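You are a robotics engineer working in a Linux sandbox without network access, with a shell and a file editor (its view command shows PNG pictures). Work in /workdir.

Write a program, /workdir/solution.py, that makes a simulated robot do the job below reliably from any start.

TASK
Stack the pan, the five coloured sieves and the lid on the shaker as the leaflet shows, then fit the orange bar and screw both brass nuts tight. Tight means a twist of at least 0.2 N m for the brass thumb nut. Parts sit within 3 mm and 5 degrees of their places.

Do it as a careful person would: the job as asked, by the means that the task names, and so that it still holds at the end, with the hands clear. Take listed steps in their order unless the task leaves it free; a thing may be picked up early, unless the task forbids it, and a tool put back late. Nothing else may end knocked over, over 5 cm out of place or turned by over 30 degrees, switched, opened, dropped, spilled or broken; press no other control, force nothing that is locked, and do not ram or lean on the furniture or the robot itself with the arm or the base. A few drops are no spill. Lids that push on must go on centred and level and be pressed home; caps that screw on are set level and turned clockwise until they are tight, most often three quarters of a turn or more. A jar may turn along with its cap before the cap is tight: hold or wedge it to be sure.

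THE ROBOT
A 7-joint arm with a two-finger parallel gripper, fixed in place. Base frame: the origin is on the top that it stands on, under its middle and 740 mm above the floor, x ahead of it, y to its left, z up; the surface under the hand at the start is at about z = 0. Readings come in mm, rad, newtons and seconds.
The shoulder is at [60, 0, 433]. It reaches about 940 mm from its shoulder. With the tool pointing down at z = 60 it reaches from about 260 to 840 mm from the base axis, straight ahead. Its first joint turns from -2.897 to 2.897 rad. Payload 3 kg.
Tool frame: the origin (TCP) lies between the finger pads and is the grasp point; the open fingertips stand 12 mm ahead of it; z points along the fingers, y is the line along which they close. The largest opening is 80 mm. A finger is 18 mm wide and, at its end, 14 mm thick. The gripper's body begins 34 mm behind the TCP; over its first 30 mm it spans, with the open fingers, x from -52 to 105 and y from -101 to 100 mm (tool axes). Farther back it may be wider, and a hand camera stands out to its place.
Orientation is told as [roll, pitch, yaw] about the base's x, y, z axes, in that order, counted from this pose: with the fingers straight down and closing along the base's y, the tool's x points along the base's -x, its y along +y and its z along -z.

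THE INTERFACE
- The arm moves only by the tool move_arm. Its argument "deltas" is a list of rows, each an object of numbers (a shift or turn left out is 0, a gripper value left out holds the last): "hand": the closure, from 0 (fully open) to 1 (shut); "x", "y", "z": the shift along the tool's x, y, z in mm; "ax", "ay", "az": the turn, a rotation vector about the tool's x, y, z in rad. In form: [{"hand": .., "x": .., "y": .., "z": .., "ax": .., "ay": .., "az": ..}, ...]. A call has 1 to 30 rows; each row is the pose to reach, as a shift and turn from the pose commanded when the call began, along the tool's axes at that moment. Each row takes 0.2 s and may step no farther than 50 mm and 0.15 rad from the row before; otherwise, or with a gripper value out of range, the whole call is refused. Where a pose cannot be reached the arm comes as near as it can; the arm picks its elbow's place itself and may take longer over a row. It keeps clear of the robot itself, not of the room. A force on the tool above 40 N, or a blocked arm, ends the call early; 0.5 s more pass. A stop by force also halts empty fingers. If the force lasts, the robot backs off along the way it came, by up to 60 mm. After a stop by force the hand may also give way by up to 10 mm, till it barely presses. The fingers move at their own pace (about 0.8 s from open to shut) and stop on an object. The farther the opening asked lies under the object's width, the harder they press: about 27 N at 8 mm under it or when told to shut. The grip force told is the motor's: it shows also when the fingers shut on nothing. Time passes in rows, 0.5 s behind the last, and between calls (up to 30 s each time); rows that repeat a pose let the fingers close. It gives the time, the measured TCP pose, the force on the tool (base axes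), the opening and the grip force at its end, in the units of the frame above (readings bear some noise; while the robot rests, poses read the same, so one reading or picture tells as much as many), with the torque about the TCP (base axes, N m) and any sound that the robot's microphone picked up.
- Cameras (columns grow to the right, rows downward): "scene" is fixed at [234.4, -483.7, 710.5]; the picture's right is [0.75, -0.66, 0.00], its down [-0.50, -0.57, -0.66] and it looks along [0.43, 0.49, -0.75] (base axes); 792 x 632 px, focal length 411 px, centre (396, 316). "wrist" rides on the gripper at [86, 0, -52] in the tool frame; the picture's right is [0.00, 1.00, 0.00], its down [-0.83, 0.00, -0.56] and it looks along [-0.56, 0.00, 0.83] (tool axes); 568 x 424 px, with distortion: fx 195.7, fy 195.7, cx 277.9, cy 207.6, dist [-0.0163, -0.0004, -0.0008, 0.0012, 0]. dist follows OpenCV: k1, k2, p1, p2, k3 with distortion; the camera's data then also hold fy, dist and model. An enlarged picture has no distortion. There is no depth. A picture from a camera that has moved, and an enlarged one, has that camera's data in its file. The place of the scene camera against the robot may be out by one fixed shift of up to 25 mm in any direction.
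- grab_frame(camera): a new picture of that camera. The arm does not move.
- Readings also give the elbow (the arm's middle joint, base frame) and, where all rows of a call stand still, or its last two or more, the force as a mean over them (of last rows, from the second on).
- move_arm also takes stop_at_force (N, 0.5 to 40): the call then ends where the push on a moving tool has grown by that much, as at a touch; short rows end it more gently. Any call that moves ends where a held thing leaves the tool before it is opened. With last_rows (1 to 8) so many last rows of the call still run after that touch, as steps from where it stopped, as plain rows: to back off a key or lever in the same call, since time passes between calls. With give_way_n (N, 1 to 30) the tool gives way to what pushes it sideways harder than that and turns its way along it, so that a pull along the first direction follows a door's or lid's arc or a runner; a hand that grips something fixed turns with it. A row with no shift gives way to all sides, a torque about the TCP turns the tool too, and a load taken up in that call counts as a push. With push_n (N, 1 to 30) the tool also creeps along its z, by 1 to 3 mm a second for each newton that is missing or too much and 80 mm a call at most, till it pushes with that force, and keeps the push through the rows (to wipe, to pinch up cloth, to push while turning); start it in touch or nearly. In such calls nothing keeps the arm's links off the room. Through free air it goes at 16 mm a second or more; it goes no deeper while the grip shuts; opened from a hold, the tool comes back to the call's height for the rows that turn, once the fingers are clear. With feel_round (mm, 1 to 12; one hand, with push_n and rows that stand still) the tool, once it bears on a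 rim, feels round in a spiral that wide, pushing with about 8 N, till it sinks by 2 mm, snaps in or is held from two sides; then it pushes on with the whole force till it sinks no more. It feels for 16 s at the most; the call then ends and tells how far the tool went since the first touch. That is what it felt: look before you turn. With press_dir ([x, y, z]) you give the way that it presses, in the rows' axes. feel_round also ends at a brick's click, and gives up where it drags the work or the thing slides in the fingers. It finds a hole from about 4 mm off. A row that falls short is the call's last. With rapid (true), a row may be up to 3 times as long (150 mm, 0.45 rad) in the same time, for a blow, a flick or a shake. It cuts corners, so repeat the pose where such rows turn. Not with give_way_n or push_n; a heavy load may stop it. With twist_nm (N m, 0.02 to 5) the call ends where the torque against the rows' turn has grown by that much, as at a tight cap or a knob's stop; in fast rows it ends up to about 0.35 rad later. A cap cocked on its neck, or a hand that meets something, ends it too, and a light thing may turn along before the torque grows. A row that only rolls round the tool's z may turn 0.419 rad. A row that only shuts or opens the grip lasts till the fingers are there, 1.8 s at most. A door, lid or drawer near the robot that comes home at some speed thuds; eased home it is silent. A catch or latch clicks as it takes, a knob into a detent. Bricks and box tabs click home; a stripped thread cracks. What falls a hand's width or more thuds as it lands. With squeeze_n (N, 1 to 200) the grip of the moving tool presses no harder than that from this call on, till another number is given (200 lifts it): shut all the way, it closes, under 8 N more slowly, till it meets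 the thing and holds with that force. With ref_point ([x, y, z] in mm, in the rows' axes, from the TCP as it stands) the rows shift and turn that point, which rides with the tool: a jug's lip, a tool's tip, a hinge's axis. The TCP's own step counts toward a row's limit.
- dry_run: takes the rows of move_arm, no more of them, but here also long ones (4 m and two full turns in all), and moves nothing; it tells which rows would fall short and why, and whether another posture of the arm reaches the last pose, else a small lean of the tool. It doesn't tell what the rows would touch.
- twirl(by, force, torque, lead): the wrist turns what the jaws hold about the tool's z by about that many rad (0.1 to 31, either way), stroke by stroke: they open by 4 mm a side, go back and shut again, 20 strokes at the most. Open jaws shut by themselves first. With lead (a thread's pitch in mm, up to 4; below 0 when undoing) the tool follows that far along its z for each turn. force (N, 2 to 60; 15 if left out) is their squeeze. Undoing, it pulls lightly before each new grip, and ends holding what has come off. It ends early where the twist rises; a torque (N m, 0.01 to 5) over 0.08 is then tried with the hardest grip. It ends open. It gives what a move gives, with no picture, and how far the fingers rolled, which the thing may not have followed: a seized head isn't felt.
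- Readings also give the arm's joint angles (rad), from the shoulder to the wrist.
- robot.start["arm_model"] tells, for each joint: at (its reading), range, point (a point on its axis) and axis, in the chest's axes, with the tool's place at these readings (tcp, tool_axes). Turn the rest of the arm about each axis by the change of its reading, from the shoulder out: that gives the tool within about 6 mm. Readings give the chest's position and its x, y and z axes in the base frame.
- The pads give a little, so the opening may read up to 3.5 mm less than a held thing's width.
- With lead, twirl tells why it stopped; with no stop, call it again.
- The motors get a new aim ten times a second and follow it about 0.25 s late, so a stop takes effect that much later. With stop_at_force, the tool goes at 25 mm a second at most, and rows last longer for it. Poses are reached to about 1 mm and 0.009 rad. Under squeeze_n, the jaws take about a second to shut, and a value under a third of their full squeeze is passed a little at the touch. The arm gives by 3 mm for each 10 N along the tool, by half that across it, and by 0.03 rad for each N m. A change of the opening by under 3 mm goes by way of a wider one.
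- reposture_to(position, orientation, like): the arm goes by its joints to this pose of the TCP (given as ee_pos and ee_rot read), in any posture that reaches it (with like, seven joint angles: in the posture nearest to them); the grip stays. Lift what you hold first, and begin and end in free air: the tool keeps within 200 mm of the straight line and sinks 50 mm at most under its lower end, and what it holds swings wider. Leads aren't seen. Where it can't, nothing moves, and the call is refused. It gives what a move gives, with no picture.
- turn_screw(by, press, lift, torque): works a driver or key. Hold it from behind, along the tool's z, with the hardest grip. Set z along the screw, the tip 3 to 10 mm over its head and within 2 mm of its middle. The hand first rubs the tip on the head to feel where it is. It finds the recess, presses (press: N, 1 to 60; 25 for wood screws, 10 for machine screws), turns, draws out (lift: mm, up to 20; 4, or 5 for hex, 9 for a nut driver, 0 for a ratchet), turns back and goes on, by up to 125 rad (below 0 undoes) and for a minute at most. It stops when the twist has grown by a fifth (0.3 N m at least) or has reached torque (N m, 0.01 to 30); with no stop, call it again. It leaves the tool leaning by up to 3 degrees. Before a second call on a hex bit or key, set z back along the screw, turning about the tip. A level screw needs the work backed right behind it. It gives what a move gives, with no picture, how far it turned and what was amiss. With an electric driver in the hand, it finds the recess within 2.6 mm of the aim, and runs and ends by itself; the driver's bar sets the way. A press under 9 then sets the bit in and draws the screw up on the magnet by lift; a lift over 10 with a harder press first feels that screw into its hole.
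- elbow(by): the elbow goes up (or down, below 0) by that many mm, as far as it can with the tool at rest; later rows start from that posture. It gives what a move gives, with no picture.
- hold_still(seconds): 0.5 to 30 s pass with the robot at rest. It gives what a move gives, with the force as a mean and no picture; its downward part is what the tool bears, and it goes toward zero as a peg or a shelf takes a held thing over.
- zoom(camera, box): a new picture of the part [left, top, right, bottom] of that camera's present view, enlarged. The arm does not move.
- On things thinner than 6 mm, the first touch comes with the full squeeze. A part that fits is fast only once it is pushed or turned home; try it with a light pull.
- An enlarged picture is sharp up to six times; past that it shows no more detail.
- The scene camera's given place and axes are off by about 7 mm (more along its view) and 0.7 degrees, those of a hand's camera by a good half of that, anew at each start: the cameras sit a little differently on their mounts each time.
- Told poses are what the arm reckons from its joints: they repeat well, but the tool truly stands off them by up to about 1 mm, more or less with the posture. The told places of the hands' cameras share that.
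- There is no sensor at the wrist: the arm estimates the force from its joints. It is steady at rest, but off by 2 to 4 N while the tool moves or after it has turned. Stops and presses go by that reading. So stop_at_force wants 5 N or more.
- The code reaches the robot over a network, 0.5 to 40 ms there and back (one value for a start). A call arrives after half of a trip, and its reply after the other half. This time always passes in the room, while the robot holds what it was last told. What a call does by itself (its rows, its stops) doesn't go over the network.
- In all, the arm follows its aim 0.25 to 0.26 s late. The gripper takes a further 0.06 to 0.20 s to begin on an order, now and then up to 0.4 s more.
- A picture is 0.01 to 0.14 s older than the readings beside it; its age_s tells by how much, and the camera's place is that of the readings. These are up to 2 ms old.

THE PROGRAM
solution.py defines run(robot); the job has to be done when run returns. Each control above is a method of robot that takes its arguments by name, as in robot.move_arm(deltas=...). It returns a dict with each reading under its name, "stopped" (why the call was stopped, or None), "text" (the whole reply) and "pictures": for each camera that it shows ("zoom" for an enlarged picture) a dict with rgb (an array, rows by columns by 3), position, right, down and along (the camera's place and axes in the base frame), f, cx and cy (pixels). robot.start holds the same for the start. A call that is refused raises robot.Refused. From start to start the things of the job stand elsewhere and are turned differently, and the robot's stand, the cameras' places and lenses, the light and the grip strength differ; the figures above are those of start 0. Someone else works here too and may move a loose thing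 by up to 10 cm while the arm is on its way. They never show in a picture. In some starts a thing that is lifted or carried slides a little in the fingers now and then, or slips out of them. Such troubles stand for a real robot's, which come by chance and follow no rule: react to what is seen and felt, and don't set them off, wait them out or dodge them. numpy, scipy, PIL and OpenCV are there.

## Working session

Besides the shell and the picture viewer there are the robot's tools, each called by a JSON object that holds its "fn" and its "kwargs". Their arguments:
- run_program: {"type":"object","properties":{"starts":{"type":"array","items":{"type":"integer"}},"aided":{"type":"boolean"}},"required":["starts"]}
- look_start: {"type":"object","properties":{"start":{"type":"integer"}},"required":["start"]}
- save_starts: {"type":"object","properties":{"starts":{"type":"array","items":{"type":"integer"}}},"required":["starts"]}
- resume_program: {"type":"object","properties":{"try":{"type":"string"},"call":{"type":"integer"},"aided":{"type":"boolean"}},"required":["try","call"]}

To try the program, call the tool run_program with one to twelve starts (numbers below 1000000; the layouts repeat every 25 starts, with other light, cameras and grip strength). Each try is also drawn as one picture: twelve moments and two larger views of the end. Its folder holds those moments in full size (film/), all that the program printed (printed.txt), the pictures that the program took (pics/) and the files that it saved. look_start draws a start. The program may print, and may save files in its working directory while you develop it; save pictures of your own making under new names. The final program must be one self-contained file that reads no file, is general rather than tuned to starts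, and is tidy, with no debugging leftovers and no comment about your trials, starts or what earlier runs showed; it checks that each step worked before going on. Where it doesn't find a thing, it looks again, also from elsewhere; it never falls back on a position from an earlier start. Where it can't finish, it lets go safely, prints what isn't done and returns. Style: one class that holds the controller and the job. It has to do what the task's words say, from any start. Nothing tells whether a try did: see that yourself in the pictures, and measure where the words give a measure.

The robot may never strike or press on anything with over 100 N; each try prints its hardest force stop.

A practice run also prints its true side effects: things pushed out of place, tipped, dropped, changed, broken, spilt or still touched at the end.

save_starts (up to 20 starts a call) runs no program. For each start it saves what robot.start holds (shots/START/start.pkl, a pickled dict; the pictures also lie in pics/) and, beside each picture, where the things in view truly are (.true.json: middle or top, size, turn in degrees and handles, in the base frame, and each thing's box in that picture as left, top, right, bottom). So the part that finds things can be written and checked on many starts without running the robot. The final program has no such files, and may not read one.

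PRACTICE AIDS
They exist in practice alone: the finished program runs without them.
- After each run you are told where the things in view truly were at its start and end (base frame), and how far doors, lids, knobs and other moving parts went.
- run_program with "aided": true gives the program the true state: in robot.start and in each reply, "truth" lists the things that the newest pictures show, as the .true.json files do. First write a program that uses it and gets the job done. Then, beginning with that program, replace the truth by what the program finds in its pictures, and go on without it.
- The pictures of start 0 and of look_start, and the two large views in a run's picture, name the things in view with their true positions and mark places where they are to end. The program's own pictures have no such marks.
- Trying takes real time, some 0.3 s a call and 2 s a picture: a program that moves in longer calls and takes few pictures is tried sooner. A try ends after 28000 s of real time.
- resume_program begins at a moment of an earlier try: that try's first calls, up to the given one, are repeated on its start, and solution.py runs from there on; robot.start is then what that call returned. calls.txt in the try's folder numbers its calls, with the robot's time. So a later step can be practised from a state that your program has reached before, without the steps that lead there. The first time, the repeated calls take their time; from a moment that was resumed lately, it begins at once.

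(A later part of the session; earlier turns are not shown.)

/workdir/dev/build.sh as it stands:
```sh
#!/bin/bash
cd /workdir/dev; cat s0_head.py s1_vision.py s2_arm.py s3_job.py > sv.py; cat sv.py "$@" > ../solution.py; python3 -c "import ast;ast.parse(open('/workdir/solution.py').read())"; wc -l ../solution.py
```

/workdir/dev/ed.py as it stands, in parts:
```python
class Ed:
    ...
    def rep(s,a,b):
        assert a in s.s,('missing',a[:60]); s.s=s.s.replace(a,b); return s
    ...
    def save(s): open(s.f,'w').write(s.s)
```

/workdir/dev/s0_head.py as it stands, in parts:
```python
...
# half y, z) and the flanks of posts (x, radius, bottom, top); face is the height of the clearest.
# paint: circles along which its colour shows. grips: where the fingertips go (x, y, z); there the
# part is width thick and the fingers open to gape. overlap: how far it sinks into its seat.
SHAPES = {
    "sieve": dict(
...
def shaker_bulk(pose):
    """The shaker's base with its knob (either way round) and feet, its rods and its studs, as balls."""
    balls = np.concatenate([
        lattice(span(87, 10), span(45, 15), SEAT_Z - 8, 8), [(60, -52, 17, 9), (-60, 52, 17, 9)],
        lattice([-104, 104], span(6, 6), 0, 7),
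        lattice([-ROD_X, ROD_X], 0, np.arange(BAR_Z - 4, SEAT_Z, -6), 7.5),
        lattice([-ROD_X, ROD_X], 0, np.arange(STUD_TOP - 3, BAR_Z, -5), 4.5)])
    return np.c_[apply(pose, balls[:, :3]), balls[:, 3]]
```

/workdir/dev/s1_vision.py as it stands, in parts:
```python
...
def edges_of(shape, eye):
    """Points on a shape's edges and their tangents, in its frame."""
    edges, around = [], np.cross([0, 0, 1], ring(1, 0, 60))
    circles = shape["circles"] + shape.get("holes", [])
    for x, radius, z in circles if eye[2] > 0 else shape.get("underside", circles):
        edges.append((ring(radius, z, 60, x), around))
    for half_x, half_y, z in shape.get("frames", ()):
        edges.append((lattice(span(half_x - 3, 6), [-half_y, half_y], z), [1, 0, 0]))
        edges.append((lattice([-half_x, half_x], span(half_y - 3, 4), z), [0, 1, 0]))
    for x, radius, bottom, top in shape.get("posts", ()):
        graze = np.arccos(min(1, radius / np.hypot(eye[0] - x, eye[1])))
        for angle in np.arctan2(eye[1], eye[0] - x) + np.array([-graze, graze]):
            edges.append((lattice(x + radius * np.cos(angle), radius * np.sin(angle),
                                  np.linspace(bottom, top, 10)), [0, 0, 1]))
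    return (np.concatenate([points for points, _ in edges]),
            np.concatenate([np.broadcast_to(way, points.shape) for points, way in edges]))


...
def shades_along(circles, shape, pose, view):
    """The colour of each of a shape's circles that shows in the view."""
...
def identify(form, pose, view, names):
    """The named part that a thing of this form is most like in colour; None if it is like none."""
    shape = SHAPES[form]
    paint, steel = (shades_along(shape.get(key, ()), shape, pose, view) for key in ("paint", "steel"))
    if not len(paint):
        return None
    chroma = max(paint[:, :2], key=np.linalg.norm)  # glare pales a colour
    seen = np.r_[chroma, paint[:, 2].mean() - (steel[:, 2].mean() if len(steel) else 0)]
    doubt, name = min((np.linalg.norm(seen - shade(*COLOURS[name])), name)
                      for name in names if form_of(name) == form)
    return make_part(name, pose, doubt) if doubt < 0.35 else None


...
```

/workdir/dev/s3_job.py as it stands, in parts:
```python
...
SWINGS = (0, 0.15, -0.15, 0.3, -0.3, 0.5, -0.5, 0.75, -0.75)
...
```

```bash
cd /workdir/dev && sed -n 1,420p s3_job.py
```

```text
# ------------------------------------------------------------------------------------- the job

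Setback = RuntimeError  # a step didn't work out and may be tried again
ATTEMPTS = 12
FIRM_GRIP, LIGHT_GRIP = 33, 15  # N
STROKE_START = -3.3     # the last joint's angle at which each stroke on a nut begins
SWINGS = (0, 0.15, -0.15, 0.3, -0.3, 0.5, -0.5, 0.75, -0.75)
# Tool places (x, y, z, yaw) in the shaker's frame from which the wrist camera overlooks the bench.
LOOKOUTS = [(0, -100, 420, 1.57), (60, 0, 330, 3.14), (0, 60, 400, -1.9), (0, 0, 330, 0.3)]


class SieveStacker:
    """Controls the robot and does the job."""

    def __init__(self, robot):
        self.robot = robot
        self.held = None       # the part in the hand; its pose is in the tool frame
        self.loose = []        # the parts known to lie about
        self.fitted = []       # the parts that sit in their places
        self.shunned = []      # postures to which no way was found
        self.shaker = None
        self.drift = np.zeros(2)  # how far the stack's axis is off for each mm below the studs
        self.fixtures = STAND  # balls that the arm must keep clear of
        self.leaflet = self.clutter = np.zeros((0, 4))
        self.note(robot.start)
        self.lens = make_view(robot.start["pictures"]["wrist"])
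        self.mount = self.told_mount = inverse(self.tool) @ camera_pose(self.lens)

    # --- moving

    def note(self, reply, may_stop=False):
        """Keeps a reply's readings and tells whether the call was stopped."""
        self.tool = shift(*reply["ee_pos"])
        self.tool[:3, :3] = Rotation.from_euler("xyz", reply["ee_rot"]).as_matrix()
        self.tool = self.tool @ FINGERS_DOWN
        self.joints = np.array(reply["joint angles"])
        self.opening = reply["gripper_width"]
        self.twist = reply["ft_torque"][2]
        stopped = reply["stopped"]
        if self.held and (self.opening < 0.5 or "left the tool" in (stopped or "")):
            name, self.held = self.held.name, None
            raise Setback(f"the {name} slipped out of the fingers")
        if stopped and not may_stop:
            raise Setback(stopped)
        return bool(stopped)

    def move(self, goal, pace=25.0, **guard):
        """Takes the tool straight to the goal, pace mm a row; tells whether the guard ended it."""
        step = step_between(self.tool, goal)
        count = min(30, int(max(np.linalg.norm(step[:3]) / pace,
                                np.linalg.norm(step[3:]) * 200 / pace)) + 1)
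        rows = [dict(zip(("x", "y", "z", "ax", "ay", "az"), (step * i / count).tolist()))
                for i in range(1, count + 1)]
        stopped = self.note(self.robot.move_arm(deltas=rows, **guard), may_stop=bool(guard))
        if not stopped and distance(self.tool, goal) > 12:
            raise Setback("the arm fell short of its goal")
        return stopped

    def ease_down(self, goal):
        """Comes down to the goal in stages, each of which corrects the error of the last."""
        for height in (10, 6, 3, 0):
            if self.move(shift(z=height) @ goal, pace=4, stop_at_force=9):
                raise Setback("the hand met something on its way down")

    def roll(self, angle, sink=0.0):
        """Rolls the hand about its axis while it sinks by so much."""
        count = int(abs(angle) / 0.4) + 1
        rows = [{"az": angle * i / count, "z": sink * i / count} for i in range(1, count + 1)]
        self.note(self.robot.move_arm(deltas=rows), may_stop=True)

    def set_fingers(self, opening, squeeze=200):
        rows = [{"hand": 1 - opening / 80}] * 3
        self.note(self.robot.move_arm(deltas=rows, squeeze_n=squeeze))

    def travel(self, goal):
        """Takes the arm through free air to a posture."""
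        for joints in self.route(goal):
            tool = link_poses(joints)[6]
            angles = Rotation.from_matrix((tool @ FINGERS_DOWN)[:3, :3]).as_euler("xyz")
            self.note(self.robot.reposture_to(
                position=tool[:3, 3].tolist(), orientation=angles.tolist(), like=joints.tolist()))

    # --- planning

    def obstacles(self, apart_from=None):
        return np.concatenate([self.fixtures, self.leaflet] + [
            bulk(part) for part in self.loose + self.fitted if part is not apart_from])

    def judge(self, opening, apart_from=None):
        """A function that gives the cost of a path's nearness to things; too near is infinite."""
        body, balls = make_body(opening), self.obstacles(apart_from)
        is_finger = np.arange(len(body.links)) < 4
        floor, comfort = np.where(is_finger, -20, 0), np.where(is_finger, 10, 20)

        def crowding(path):
            gaps = np.min([clearances(body, joints, balls, floor) for joints in path], 0)
            if gaps.min() < 2 or not within_range(np.array(path)):
                return np.inf
            near = cdist(self.clutter[:, :3], link_poses(path[0])[6:, :3, 3])[:, 0] < 140
            if near.any():
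                gaps = np.minimum(gaps, clearances(body, path[0], self.clutter[near], floor))
            return ((comfort - gaps).clip(0) ** 2 / comfort).sum()

        return crowding

    def plan(self, ways, opening, apart_from=None):
        """The best of some ways, with the posture in which to begin it; None if none is clear.

        A way is a cost and the tool poses that lead in straight lines up to the work.
        """
        crowding, best = self.judge(opening, apart_from), SimpleNamespace(cost=np.inf)
        trials = [(cost + 10 * abs(swing), poses, swing) for cost, poses in ways for swing in SWINGS]
        for least, poses, swing in sorted(trials, key=lambda trial: trial[0]):
            if least > best.cost - 1:
                break
            for joints in postures(poses[-1], swing):
                slack = np.minimum(joints - JOINT_LOW, JOINT_HIGH - joints)
                cost = (least + abs(joints - self.joints).sum() / 2 + 6 * joints[2] ** 2
                        + 20 * (0.2 - slack).clip(0).sum())
                if cost + crowding([joints]) >= best.cost:
                    continue
                path = [joints]
                for pose in poses[-2::-1]:
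                    path += follow(path[-1], pose)
                cost += crowding(path) + 2 * abs(np.diff(path, axis=0)).sum()
                cost += 40 * sum(abs(path[-1] - other).max() < 0.4 for other in self.shunned)
                if cost < best.cost and distance(link_poses(path[-1])[6], poses[0]) < 1:
                    best = SimpleNamespace(cost=cost, poses=poses, joints=path[-1], opening=opening)
        return best if best.cost < np.inf else None

    def waypoints(self, goal):
        """Postures through which the arm might go from where it is to the goal."""
        points = list(np.linspace(self.joints, goal, 5)[1:-1])
        for end in (self.joints, goal):
            tool = link_poses(end)[6]
            points += [joints for swing in SWINGS for joints in postures(tool, swing)]
            points += [follow(end, shift(z=height - tool[2, 3]) @ tool)[-1]
                       for height in (130, 220, 320) if height > tool[2, 3]]
        if self.shaker is not None:
            for place in lattice(span(250, 125), [-240, -130, 0, 130], [110, 200, 320]):
                for joints in postures(self.shaker @ shift(*place) @ turn(z=2) @ FINGERS_DOWN, 0):
                    points += [np.r_[joints[:6], end[6]] for end in (self.joints, goal)]
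        return [joints for joints in points if within_range(joints)]

    def leg_costs(self, nodes):
        """The cost of each leg between postures; a load is best carried low and over bare bench."""
        shares = np.linspace(0, 1, 7)[:, None, None, None]
        tools = link_poses(nodes[:, None] * (1 - shares) + nodes * shares)[6]
        places = tools[..., :3, 3]
        bow = np.linalg.norm(places - places[0] * (1 - shares) - places[-1] * shares, axis=-1)
        sag = np.minimum(places[0, ..., 2], places[-1, ..., 2]) - places[..., 2]
        risk = np.ones(bow.shape)
        if self.held:
            places = (tools @ self.held.pose[:, 3])[..., :3]
            x, y, z = np.moveaxis(apply(inverse(self.shaker), places), -1, 0)
            risk += z / 150 + 6 * ((abs(x) < 150) & (abs(y) < 110))
            for part in self.loose:
                risk += np.linalg.norm(places[..., :2] - part.pose[:2, 3], axis=-1) < 70
        lengths = np.linalg.norm(np.diff(places, axis=0), axis=-1)
        costs = (lengths * (risk[1:] + risk[:-1]) / 2).sum(0) + 40 * cdist(nodes, nodes) + 150
        return np.where((bow.max(0) < 150) & (sag.max(0) < 35), costs, np.inf)

    def route(self, goal, retreat=0.1):
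        """The postures by which the arm gets to the goal without touching anything.

        Where either end is close to something, the gap is to widen by retreat for each mm gone.
        """
        body, balls = make_body(self.opening, self.held), self.obstacles()

        def gaps(joints):
            return clearances(body, joints, balls, SHAPES["sieve"]["height"])

        def length(start, end):
            return np.linalg.norm((end - start) * [700, 700, 400, 500, 250, 250, 110])

        margins = [(end, gaps(end) - 3) for end in (self.joints, goal)]

        def is_clear(joints):
            needed = np.minimum(*(gap + retreat * length(end, joints) for end, gap in margins))
            return (gaps(joints) >= needed.clip(None, 16)).all()

        def is_blocked(leg):
            start, end = nodes[list(leg)]
            return not all(map(is_clear, np.linspace(start, end, int(length(start, end) / 14) + 2)))

        nodes = np.array([self.joints, goal] + list(filter(is_clear, self.waypoints(goal))))
        costs = self.leg_costs(nodes)
        while True:
            totals, onward = dijkstra(costs, indices=1, return_predecessors=True)
            if np.isinf(totals[0]):
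                break
            stops = [0]
            while stops[-1] != 1:
                stops.append(onward[stops[-1]])
            blocked = next(filter(is_blocked, zip(stops, stops[1:])), None)
            if blocked is None:
                return nodes[stops[1:]]
            costs[blocked] = costs[blocked[::-1]] = np.inf
        if retreat:
            return self.route(goal, retreat=0)
        self.shunned.append(goal)
        raise Setback("there is no clear way for the arm")

    def plan_delivery(self, shape, in_hand, seat):
        """How to bring a part in from the side, over its seat and down on it."""
        if tilt_of(in_hand @ FINGERS_DOWN) > 0.7:
            return None
        ways = []
        for spin, side in itertools.product(same_looks(shape), (-1, 1)):
            work = seat @ spin @ inverse(in_hand)
            above = shift(z=max(30, shape["overlap"] + 18)) @ work
            gate = shift(*self.shaker[:3, 1] * side * 125) @ above
            behind = max(0, apply(inverse(self.shaker), gate[:3, 3])[1] + 125)
            ways.append((behind / 50, [gate, above, work]))
        return self.plan(ways, shape["gape"])

    def plan_grasp(self, part, seat):
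        """How to take hold of a part, if possible in a way that lets it go straight to its seat."""
        ways = []
        for x, y, z in part.shape["grips"]:
            delivery = self.plan_delivery(part.shape, inverse(fingertips_at(x, y, z)), seat)
            onward = min(delivery.cost, 40) if delivery else 40
            places = [spin @ shift(x, y, z) for spin in same_looks(part.shape, part.rest)]
            ways += approaches(part, places, onward + abs(x) / 3)
        return self.plan(ways, part.shape["gape"], part)

    def plan_touch(self, part):
        """How to bring the fingertips to one of a part's handholds."""
        length, width = part.shape["half"]
        for hold, opening in handholds(part):
            ways = []
            for x, flip in itertools.product(span(length - width, 40), (0, np.pi)):
                places = [shift(x) @ turn(z=yaw) @ hold @ turn(z=flip) for yaw in span(3, 0.3)]
                ways += approaches(part, places, abs(x) / 3)
            way = self.plan(ways, opening, part)
            if way:
                return way
        return None

    def plan_slide(self, part, way, seat):
        """A shift by which the hand, come this way, can draw a part to where it can be grasped."""
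        own, things = bulk(part)[:, :2], np.concatenate([self.obstacles(), self.clutter])
        crowding, options = self.judge(way.opening), []
        for direction in ring(1, 0, 24):
            pulls = direction * np.arange(0, 140, 15)[:, None]
            room = np.array([(cdist(own + pull[:2], things[:, :2]) - things[:, 3]).min()
                             for pull in pulls])
            is_clear = np.minimum.accumulate(room) > min(room[0] - 1, 10)
            costs = awkwardness(part.pose[:3, 3] + pulls, room) + pulls @ direction / 60
            options += list(zip(costs[is_clear], pulls[is_clear]))[1::2]
        down = follow(self.joints, way.poses[-1])[-1]
        for _, pull in sorted(options, key=lambda option: option[0]):
            path = follow(down, shift(*pull) @ way.poses[-1])
            moved = make_part(part.name, shift(*pull) @ part.pose, rest=part.rest)
            if crowding(path) < crowding([down]) + 8 and self.plan_grasp(moved, seat):
                return shift(*pull)
        return None

    def free_spots(self, shape, near):
        """Places on the bare bench, with their costs, where a part is easy to get at."""
        spots = apply(self.shaker, lattice(span(260, 20), span(260, 20), 0))
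        things = np.concatenate([self.obstacles(), self.clutter])
        room = cdist(spots[:, :2], things[:, :2]).min(1) - shape["half"][0]
        costs = awkwardness(spots, room) + np.linalg.norm(spots - near[:3, 3], axis=1) / 30
        return [(costs[i], shift(*spots[i])) for i in np.argsort(costs) if room[i] > 15]

    # --- looking

    def mounted(self, view, tool):
        view.tool = tool
        place_camera(view, tool @ self.mount)
        return view

    def enlarge(self, box):
        reply = self.robot.zoom(camera="wrist", box=[int(edge) for edge in box])
        view = make_view(reply["pictures"]["zoom"])
        tool = camera_pose(view) @ inverse(self.told_mount)
        tool[:3, 3] = self.tool[:3, 3]
        view.hand = [(np.array(low) - 1.0, np.array(high) + 1.0)
                     for _, low, high, _ in finger_blocks(self.opening) + ARM_BLOCKS[:1]]
        return self.mounted(view, tool)

    def look(self, points):
        """An enlarged wrist picture that takes in the points."""
        pixels = project(self.mounted(self.lens, self.tool), points)
        size = np.array(self.lens.rgb.shape[1::-1])
        low, high = pixels.min(0).clip(0, size), pixels.max(0).clip(0, size)
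        half = size * np.clip(((high - low) / size).max(), 1 / 6, 1) / 2
        middle = ((low + high) / 2).clip(half, size - half)
        return self.enlarge(np.r_[middle - half, middle + half])

    def panorama(self):
        """A sharp picture of all that the wrist camera sees ahead of the fingers."""
        return stitched([self.enlarge([left, top, left + 190, top + 142])
                         for top in (0, 126) for left in (189, 11, 367)])

    def measure(self, name, expected, sideways, upward, tilt, on_studs=False):
        """A part's pose, if a new picture shows it within this leeway of the expected one."""
        shape = SHAPES[form_of(name)]
        x, y = np.add(shape["half"], sideways)
        view = self.look(apply(expected, lattice([-x, x], [-y, y], [0, shape["height"]])))
        pose, quality = locate(dict(shape, holes=[]) if on_studs else shape, view, expected,
                               leeway(shape, sideways, upward, tilt))
        return pose if quality > LEAST_QUALITY else None

    def examine(self, part):
        """A part as a new picture shows it, if it lies in any way about where expected."""
        x, y = np.add(part.shape["half"], 12)
        view = self.look(apply(footing(part), lattice([-x, x], [-y, y], [0, 30])))
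        part = scrutinize(part, view)
        like = identify(form_of(part.name), part.pose, view, self.unfitted())
        return part if part.doubt < 1 - LEAST_QUALITY and like and like.name == part.name else None

    def measure_held(self, on_studs=False):
        """Sees how the held part sits in the fingers."""
        for slide, tilt in ((5, 0.08), (12, 0.3), (18, 0.7)):
            pose = self.measure(self.held.name, self.tool @ self.held.pose, slide, slide, tilt,
                                on_studs)
            if pose is not None:
                self.held.pose = inverse(self.tool) @ pose
                return pose
            self.note(self.robot.hold_still(seconds=0.5))
        raise Setback(f"the {self.held.name} can't be made out in the fingers")

    def visit(self, x, y, z, yaw, yaw_leeway=0.9):
        """Takes the hand to a place in the shaker's frame; tells whether it can get there."""
        place = self.shaker @ shift(x, y, z)
        way = self.plan([(12 * abs(extra), [place @ turn(z=yaw + extra) @ FINGERS_DOWN])
                         for extra in span(yaw_leeway, 0.15)], self.opening)
        if way:
            self.travel(way.joints)
        return bool(way)

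    def seek_shaker(self):
        """Finds the shaker roughly, turning the arm to look round if need be."""
        scene = make_view(self.robot.grab_frame(camera="scene")["pictures"]["scene"])
        first = self.joints.copy()
        for swivel in (0, 0.7, -0.7, 1.4, -1.4):
            if swivel and within_range(first + np.eye(7)[0] * swivel):
                self.travel(first + np.eye(7)[0] * swivel)
            whole = self.enlarge([0, 0, *self.lens.rgb.shape[1::-1]])
            pose = find_shaker([whole, scene], np.zeros(3), 900)
            if pose is not None:
                return pose
        raise Setback("the shaker is nowhere to be seen")

    def set_shaker(self, pose):
        """Takes a pose for the shaker's, turned so that the robot stands on its -y side."""
        self.shaker = levelled(pose, 0) @ turn(z=np.pi * (apply(inverse(pose), SHOULDER)[1] > 0))
        self.fixtures = np.concatenate([STAND, shaker_bulk(self.shaker)])

    def take_bearings(self):
        """Measures where the shaker stands and how the wrist camera sits on the hand."""
        self.set_shaker(self.seek_shaker())
        self.visit(*LOOKOUTS[0])
        view = self.look(apply(self.shaker, lattice([-110, 110], [-50, 50], [0, STUD_TOP])))
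        closer = find_shaker([view], self.shaker[:3, 3], 180)
        if closer is not None:
            self.set_shaker(closer)
        views = [view]
        for x, rolls in ((-ROD_X, (-3.15, -1.58, 0, 1.57)), (ROD_X, (1.57, 0, -1.58, -3.15))):
            self.visit(x, 0, STUD_TOP + 38, yaw_of(inverse(self.shaker) @ self.tool @ FINGERS_DOWN))
            for angle in rolls:
                self.roll(angle - self.joints[6])
                extent = np.r_[ring(55, SEAT_Z, 8), ring(20, STUD_TOP, 8, x)]
                views.append(self.look(apply(self.shaker, extent)))
        result = calibrate(views, self.told_mount, self.shaker)
        if result is None:
            raise Setback("the shaker can't be made out well enough")
        self.mount = result[0]
        self.set_shaker(result[1] @ shift(z=STUD_TOP))

        # The arm's reckoning drifts with its posture, so the ring is measured from down there.
        self.visit(0, -60, 90, np.pi / 2)
        view = self.look(apply(self.shaker, ring(50, SEAT_Z + 5, 8)))
        foot, quality = locate(SHAPES["shaker"], view, self.shaker, (4, 4, 0.5, 1e-4, 1e-4, 1e-4))
        if quality < LEAST_QUALITY:
            raise Setback("the shaker's ring isn't where it should be")
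        self.drift = apply(inverse(self.shaker), foot[:3, 3])[:2] / (STUD_TOP - SEAT_Z)

    def survey(self):
        """Looks over the bench, from one lookout after another, until no part is missing."""
        area, sightings = (self.shaker, 520, 380), []
        wanted = Counter(self.unfitted())
        for lookout in LOOKOUTS:
            if not self.visit(*lookout):
                continue
            view = self.panorama()
            for part in find_parts(view, area, wanted):
                x, y, _ = abs(apply(inverse(self.shaker), part.pose[:3, 3]))
                if x > 100 or y > 60:
                    sightings.append(part)
            self.loose = distinct(sightings)
            grid, bare, covered = bench_map(view, area)
            if not len(self.leaflet):
                self.leaflet = leaflet_balls(grid, bare, covered, yaw_of(self.shaker))
            if lookout is LOOKOUTS[0]:
                known = [shaker_bulk(self.shaker)] + list(map(bulk, self.loose + self.fitted))
                self.clutter = clutter_balls(grid, covered, view.eye, np.concatenate(known))
            if not wanted - Counter(part.name for part in self.loose):
                return

    def search(self, name):
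        """Looks closely at all that might be a fallen part, and gives the likeliest, or None."""
        shape, found = SHAPES[form_of(name)], []
        ledges = [part.pose[2, 3] + part.shape["face"] for part in self.fitted if part.name != "nut"]
        areas = [((self.shaker @ shift(z=z), 110, 70), 3) for z in [SEAT_Z] + ledges[-2:]]
        areas.append(((self.shaker, 520, 450), 16))

        def is_new(pose):
            return all(distance(pose, part.pose) > 10 for part in self.loose + self.fitted)

        for lookout in LOOKOUTS:
            if not self.visit(*lookout):
                continue
            view = self.panorama()
            for area, count in areas:
                for guess in filter(is_new, part_guesses(shape, view, area, count)):
                    part = self.examine(make_part(name, guess))
                    if part and is_new(part.pose):
```

```bash
cd /workdir/dev && sed -n 420,900p s3_job.py; cat ed.py
```

```text
                    if part and is_new(part.pose):
                        if part.doubt < 0.2:
                            return part
                        found.append(part)
        return min(found, key=lambda part: part.doubt, default=None)

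    # --- the steps of the job

    def seats(self):
        """The parts in the order of their fitting, each with its place."""
        places = [(name, 0, SEAT_Z + NEST_PITCH * level) for level, name in enumerate(STACK)]
        places += [("bar", 0, BAR_Z), ("nut", -ROD_X, THREAD_START), ("nut", ROD_X, THREAD_START)]
        return [make_part(name, self.shaker @ shift(x, 0, z) @ shift(*self.drift * (STUD_TOP - z)))
                for name, x, z in places]

    def unfitted(self):
        return [part.name for part in self.seats()[len(self.fitted):]]

    def look_at_seat(self, target):
        """The part's pose if it lies on or near its seat, else None."""
        x, y, z = target.shape["grips"][0]
        way = self.plan_delivery(target.shape, inverse(fingertips_at(x, y, z + 20)), target.pose)
        if way is None:
            return None
        self.set_fingers(target.shape["gape"])
        self.travel(way.joints)
        self.move(way.poses[1], stop_at_force=8)
        pose = self.measure(target.name, shift(z=5) @ target.pose, 12, 10, 0.3, on_studs=True)
        self.move(way.poses[0])
        return pose

    def find(self, target):
        """Where the part for a seat is. Each vain trip lessens the trust in a doubtful sighting."""
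        if all(part.name != target.name for part in self.loose):
            self.survey()
        for part in self.loose:
            if part.name == target.name and part.doubt * len(self.shunned) < 0.4:
                return part
        self.loose = [part for part in self.loose if part.name != target.name]
        pose = self.look_at_seat(target)
        part = self.search(target.name) if pose is None else make_part(target.name, pose)
        if part is None:
            raise Setback(f"the {target.name} is nowhere to be seen")
        self.loose.append(part)
        return part

    def approach(self, part, planner):
        """Hovers over a part, planning anew until it is seen to lie as was thought.

        Gives the way down to it, or None if the planner finds none.
        """
        for _ in range(3):
            way = planner(part)
            if way is None:
                return None
            self.set_fingers(part.shape["gape"])
            self.travel(way.joints)
            seen, planned = self.examine(part), part.pose
            if seen is None:
                break
            vars(part).update(vars(seen))
            if (abs(step_between(planned, part.pose)) < [4, 4, 4, 0.04, 0.04, 0.04]).all():
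                way.poses = part.pose @ inverse(planned) @ way.poses
                return way
        self.shunned.append(way.joints)
        raise Setback(f"the {part.name} isn't where it was seen")

    def slide_clear(self, part, seat):
        """Draws a part that the fingers can't get round to a handier spot, with their tips."""
        way = self.approach(part, self.plan_touch)
        self.loose = [other for other in self.loose if other is not part]
        pull = way and self.plan_slide(part, way, seat)
        if pull is None:
            self.shunned.append(self.joints)
            raise Setback(f"the hand can't get at the {part.name}")
        press = shift(z=-2.5) @ way.poses[-1]
        self.set_fingers(way.opening)
        self.ease_down(shift(z=6) @ press)
        self.move(press, pace=1.5)
        if self.move(pull @ press, stop_at_force=25):
            raise Setback(f"the {part.name} caught on something")
        self.move(shift(z=HOVER) @ self.tool)

    def pick_up(self, part, seat):
        """Takes a part in the hand, unless it first has to be drawn clear of other things."""
        way = self.approach(part, lambda seen: self.plan_grasp(seen, seat))
        if way is None:
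            self.slide_clear(part, seat)
            return
        hover, work = way.poses
        near = shift(*(hover - work)[:3, 3] / 8) @ work
        if self.move(near, stop_at_force=8) or self.move(work, stop_at_force=8):
            raise Setback(f"the hand met something on its way to the {part.name}")
        self.set_fingers(0)
        if not max(0.5, part.shape["width"] - 4) < self.opening < part.shape["width"] + 4:
            raise Setback(f"the fingers didn't close on the {part.name}")
        self.loose = [other for other in self.loose if other is not part]
        self.held = make_part(part.name, inverse(self.tool) @ part.pose)
        self.move(hover)

    def release(self):
        part, self.held = self.held, None
        self.set_fingers(part.shape["gape"])

    def set_down(self):
        """Puts the held part on a free spot of the bench, as nearly upright as the hand can."""
        part, ways = self.held, []
        lean = np.arctan2(part.pose[0, 2], -part.pose[2, 2])
        possible = np.clip(lean, min(LEANS), max(LEANS))

        def hand():
            return inverse(part.pose) if abs(lean - possible) < 0.15 else fingertips_at(
                0, 0, 2, possible)

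        spots = self.free_spots(part.shape, self.tool)[:40:5]
        for (cost, spot), yaw in itertools.product(spots, span(3, 0.5)):
            work = spot @ turn(z=yaw) @ hand()
            ways.append((cost, [shift(z=HOVER) @ work, work]))
        way = self.plan(ways, part.shape["gape"])
        if way is None:
            raise Setback(f"there is no room to put the {part.name} down")
        spot = levelled(way.poses[-1] @ inverse(hand()), 0)
        self.travel(way.joints)
        if lean == possible:
            self.measure_held()
        self.move(shift(z=8) @ spot @ hand(), stop_at_force=8)
        self.move(spot @ hand(), pace=1.5, stop_at_force=7)
        self.release()
        self.loose.insert(0, make_part(part.name, spot))
        self.move(shift(z=HOVER) @ self.tool)

    def lower_onto(self, target):
        """Lowers the held part into its seat, trying a little to each side if it catches."""
        overlap = target.shape["overlap"]
        for offset in np.r_[np.zeros((1, 3)), ring(1.1, 0, 4)]:
            self.measure_held()
            work = shift(*offset) @ target.pose @ inverse(self.held.pose)
            self.ease_down(shift(z=overlap + 2) @ work)
            self.move(shift(z=-0.3) @ work, pace=1.5, stop_at_force=9)
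            if sits_at(self.measure_held(on_studs=True), target, play=overlap / 2):
                return
            self.move(shift(z=overlap + 12) @ work, pace=4)
        raise Setback(f"the {target.name} didn't go down into its place")

    def deliver(self, target, way):
        """Takes the held part along a planned way to its seat and leaves it there."""
        gate, above, work = way.poses
        target.pose = work @ self.held.pose
        self.travel(way.joints)
        pose = self.measure_held()
        if tilt_of(pose) > 0.1 or distance(pose, gate @ inverse(work) @ target.pose) > 9:
            raise Setback(f"the {target.name} has shifted in the fingers")
        self.move(above)
        self.lower_onto(target)
        self.release()
        self.move(shift(z=30) @ self.tool)
        if not sits_at(self.measure(target.name, target.pose, 5, 5, 0.08, on_studs=True), target):
            raise Setback(f"the {target.name} doesn't sit in its place")
        if target.name in STACK:
            self.move(gate)

    def fit(self, target):
        """Fetches a part and puts it in its place, changing the grip on it if need be."""
        for _ in range(5):
            if not self.held:
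                part = self.find(target)
                if sits_at(part.pose, target):
                    return
                self.pick_up(part, target.pose)
            if self.held:
                way = self.plan_delivery(target.shape, self.held.pose, target.pose)
                if way:
                    self.deliver(target, way)
                    return
                self.set_down()
        raise Setback(f"no grip on the {target.name} lets it reach its place")

    def stroke(self, nut, angle, squeeze, steps=1):
        """Turns a nut clockwise, in steps.

        Gives the greatest twist felt, and whether the nut stood so fast that its knurls prised
        the fingers apart as they slid round it.
        """
        self.roll(STROKE_START - self.joints[6])
        grip = shift(*apply(nut.pose, nut.shape["grips"][0]) + [0, 0, 12])
        if distance(self.tool, grip) > 1.2:
            self.move(grip @ turn(z=yaw_of(self.tool @ FINGERS_DOWN)) @ FINGERS_DOWN, pace=4)
        sink = np.clip(nut.pose[2, 3] - NUT_Z, 0, THREAD_PITCH * angle / (2 * np.pi))
        twists, openings = [self.twist], []
        self.set_fingers(0, squeeze)
        for _ in range(steps):
            self.roll(angle / steps, sink / steps)
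            twists.append(self.twist)
            openings.append(self.opening)
        self.set_fingers(nut.shape["gape"])
        nut.pose = shift(z=-sink) @ nut.pose
        # The reading drifts as the wrist rolls, so it counts from those with the fingers open.
        twist = (twists - np.linspace(twists[0], self.twist, steps + 1)).max()
        return twist, (openings - np.minimum.accumulate(openings)).max() > 0.4

    def gauge(self, nut):
        """Sees how high a nut is on its stud."""
        pose = self.measure("nut", nut.pose, 1, 9, 0.01, on_studs=True)
        if pose is None:
            raise Setback("the nut can't be made out on its stud")
        nut.pose = levelled(nut.pose, max(pose[2, 3], NUT_Z))

    def tighten(self, nut):
        """Runs a nut down its stud and twists it until the fingers slide round it."""
        grip = shift(*nut.shape["grips"][0]) @ shift(z=12) @ FINGERS_DOWN
        works = [nut.pose @ spin @ grip for spin in same_looks(nut.shape)]
        way = self.plan([(0, [shift(z=30) @ work, work]) for work in works], nut.shape["gape"], nut)
        if way is None:
            raise Setback("the hand can't get at the nut to turn it")
        self.set_fingers(nut.shape["gape"])
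        self.travel(way.joints)
        self.ease_down(way.poses[-1])
        while nut.pose[2, 3] > NUT_Z + 1:
            self.stroke(nut, 5.0, LIGHT_GRIP)
        rounds_fast = 0
        for _ in range(6):
            for _ in range(2):
                self.stroke(nut, 2.5, FIRM_GRIP)  # brisk strokes knock it tighter than slow ones
            twist, stood_fast = self.stroke(nut, 0.9, FIRM_GRIP, steps=12)
            rounds_fast += stood_fast
            is_tight = stood_fast and (twist > 1.5 * NUT_TORQUE or rounds_fast == 4)
            if is_tight:
                break
        self.move(shift(z=35) @ self.tool)
        self.gauge(nut)
        if not is_tight or nut.pose[2, 3] > NUT_Z + 1.2:
            raise Setback("the nut isn't tight yet")

    def back_off(self):
        """Gets the hand out of whatever it was doing."""
        if not self.held:
            self.set_fingers(max(self.opening, min(self.opening + 12, 40)))
            self.loose = []
        if self.tool[2, 3] < STUD_TOP + 40:
            self.move(shift(z=40) @ self.tool)

    def persist(self, step, *arguments):
        """Tries a step until it works; tells whether it did."""
        self.shunned = []
        for _ in range(ATTEMPTS):
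            try:
                step(*arguments)
                return True
            except (Setback, self.robot.Refused) as trouble:
                print(f"Setback: {trouble}")
            with suppress(Setback, self.robot.Refused):
                self.back_off()
        return False

    def withdraw(self):
        """Puts down whatever is in the hand and takes the hand clear of everything."""
        if self.held:
            with suppress(Setback, self.robot.Refused):
                self.set_down()
        if self.held:
            self.move(shift(z=12 - self.tool[2, 3]) @ self.tool, stop_at_force=7)
            self.release()
        self.move(shift(z=80) @ self.tool)

    def work(self):
        """Does as much of the job as can be done, and says what is left."""
        if not self.persist(self.take_bearings):
            print("Nothing is done: the shaker wasn't found.")
            return
        undone = []
        for target in self.seats():
            if not self.persist(self.fit, target):
                undone += [f"the {name} isn't fitted" for name in self.unfitted()]
                break
            self.fitted.append(target)
            if target.name == "nut" and not self.persist(self.tighten, target):
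                undone.append("a nut isn't tight")
        self.persist(self.withdraw)
        print(f"Not done: {', '.join(undone)}." if undone else "The stack is built and clamped.")


def run(robot):
    SieveStacker(robot).work()
class Ed:
    def __init__(s,f): s.f='/workdir/dev/'+f; s.s=open(s.f).read()
    def rep(s,a,b):
        assert a in s.s,('missing',a[:60]); s.s=s.s.replace(a,b); return s
    def sub(s,a,b,new):
        i=s.s.index(a); j=s.s.index(b,i+1) if b else len(s.s); s.s=s.s[:i]+new+s.s[j:]; return s
    def save(s): open(s.f,'w').write(s.s)
```

```bash
cd /workdir/dev && python3 - <<'E'
from ed import Ed
Ed('s1_vision.py').rep("graze = np.arccos(min(1, radius / np.hypot(eye[0] - x, eye[1])))","graze = np.arccos(radius / max(radius, np.hypot(eye[0] - x, eye[1])))").rep('''    paint, steel = (shades_along(shape.get(key, ()), shape, pose, view) for key in ("paint", "steel"))
''','''    paint = shades_along(shape["paint"], shape, pose, view)
    steel = shades_along(shape.get("steel", ()), shape, pose, view)
''').save()
Ed('s0_head.py').rep('''# paint: circles along which its colour shows. grips: where the fingertips go (x, y, z); there the
# part is width thick and the fingers open to gape. overlap: how far it sinks into its seat.
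''','''# paint and steel: circles along which its colour and its bare steel show. grips: where the
# fingertips go (x, y, z); there the part is width thick and the fingers open to gape.
# overlap: how far it sinks into its seat.
''').rep('''"""The shaker's base with its knob (either way round) and feet, its rods and its studs, as balls."""''','''"""The shaker's base with its knob (either way round), feet, rods and studs, as balls."""''').save()
Ed('s3_job.py').rep('''        trials = [(cost + 10 * abs(swing), poses, swing) for cost, poses in ways for swing in SWINGS]
''','''        trials = [(cost + 10 * abs(swing), poses, swing)
                  for cost, poses in ways for swing in SWINGS]
''').rep('''        ledges = [part.pose[2, 3] + part.shape["face"] for part in self.fitted if part.name != "nut"]
''','''        ledges = [part.pose[2, 3] + part.shape["face"]
                  for part in self.fitted if part.name != "nut"]
''').save()
E
./build.sh d2.py; awk 'length>100{print FILENAME": "FNR}' s0_head.py s1_vision.py s2_arm.py s3_job.py
```

```text
1647 ../solution.py
```

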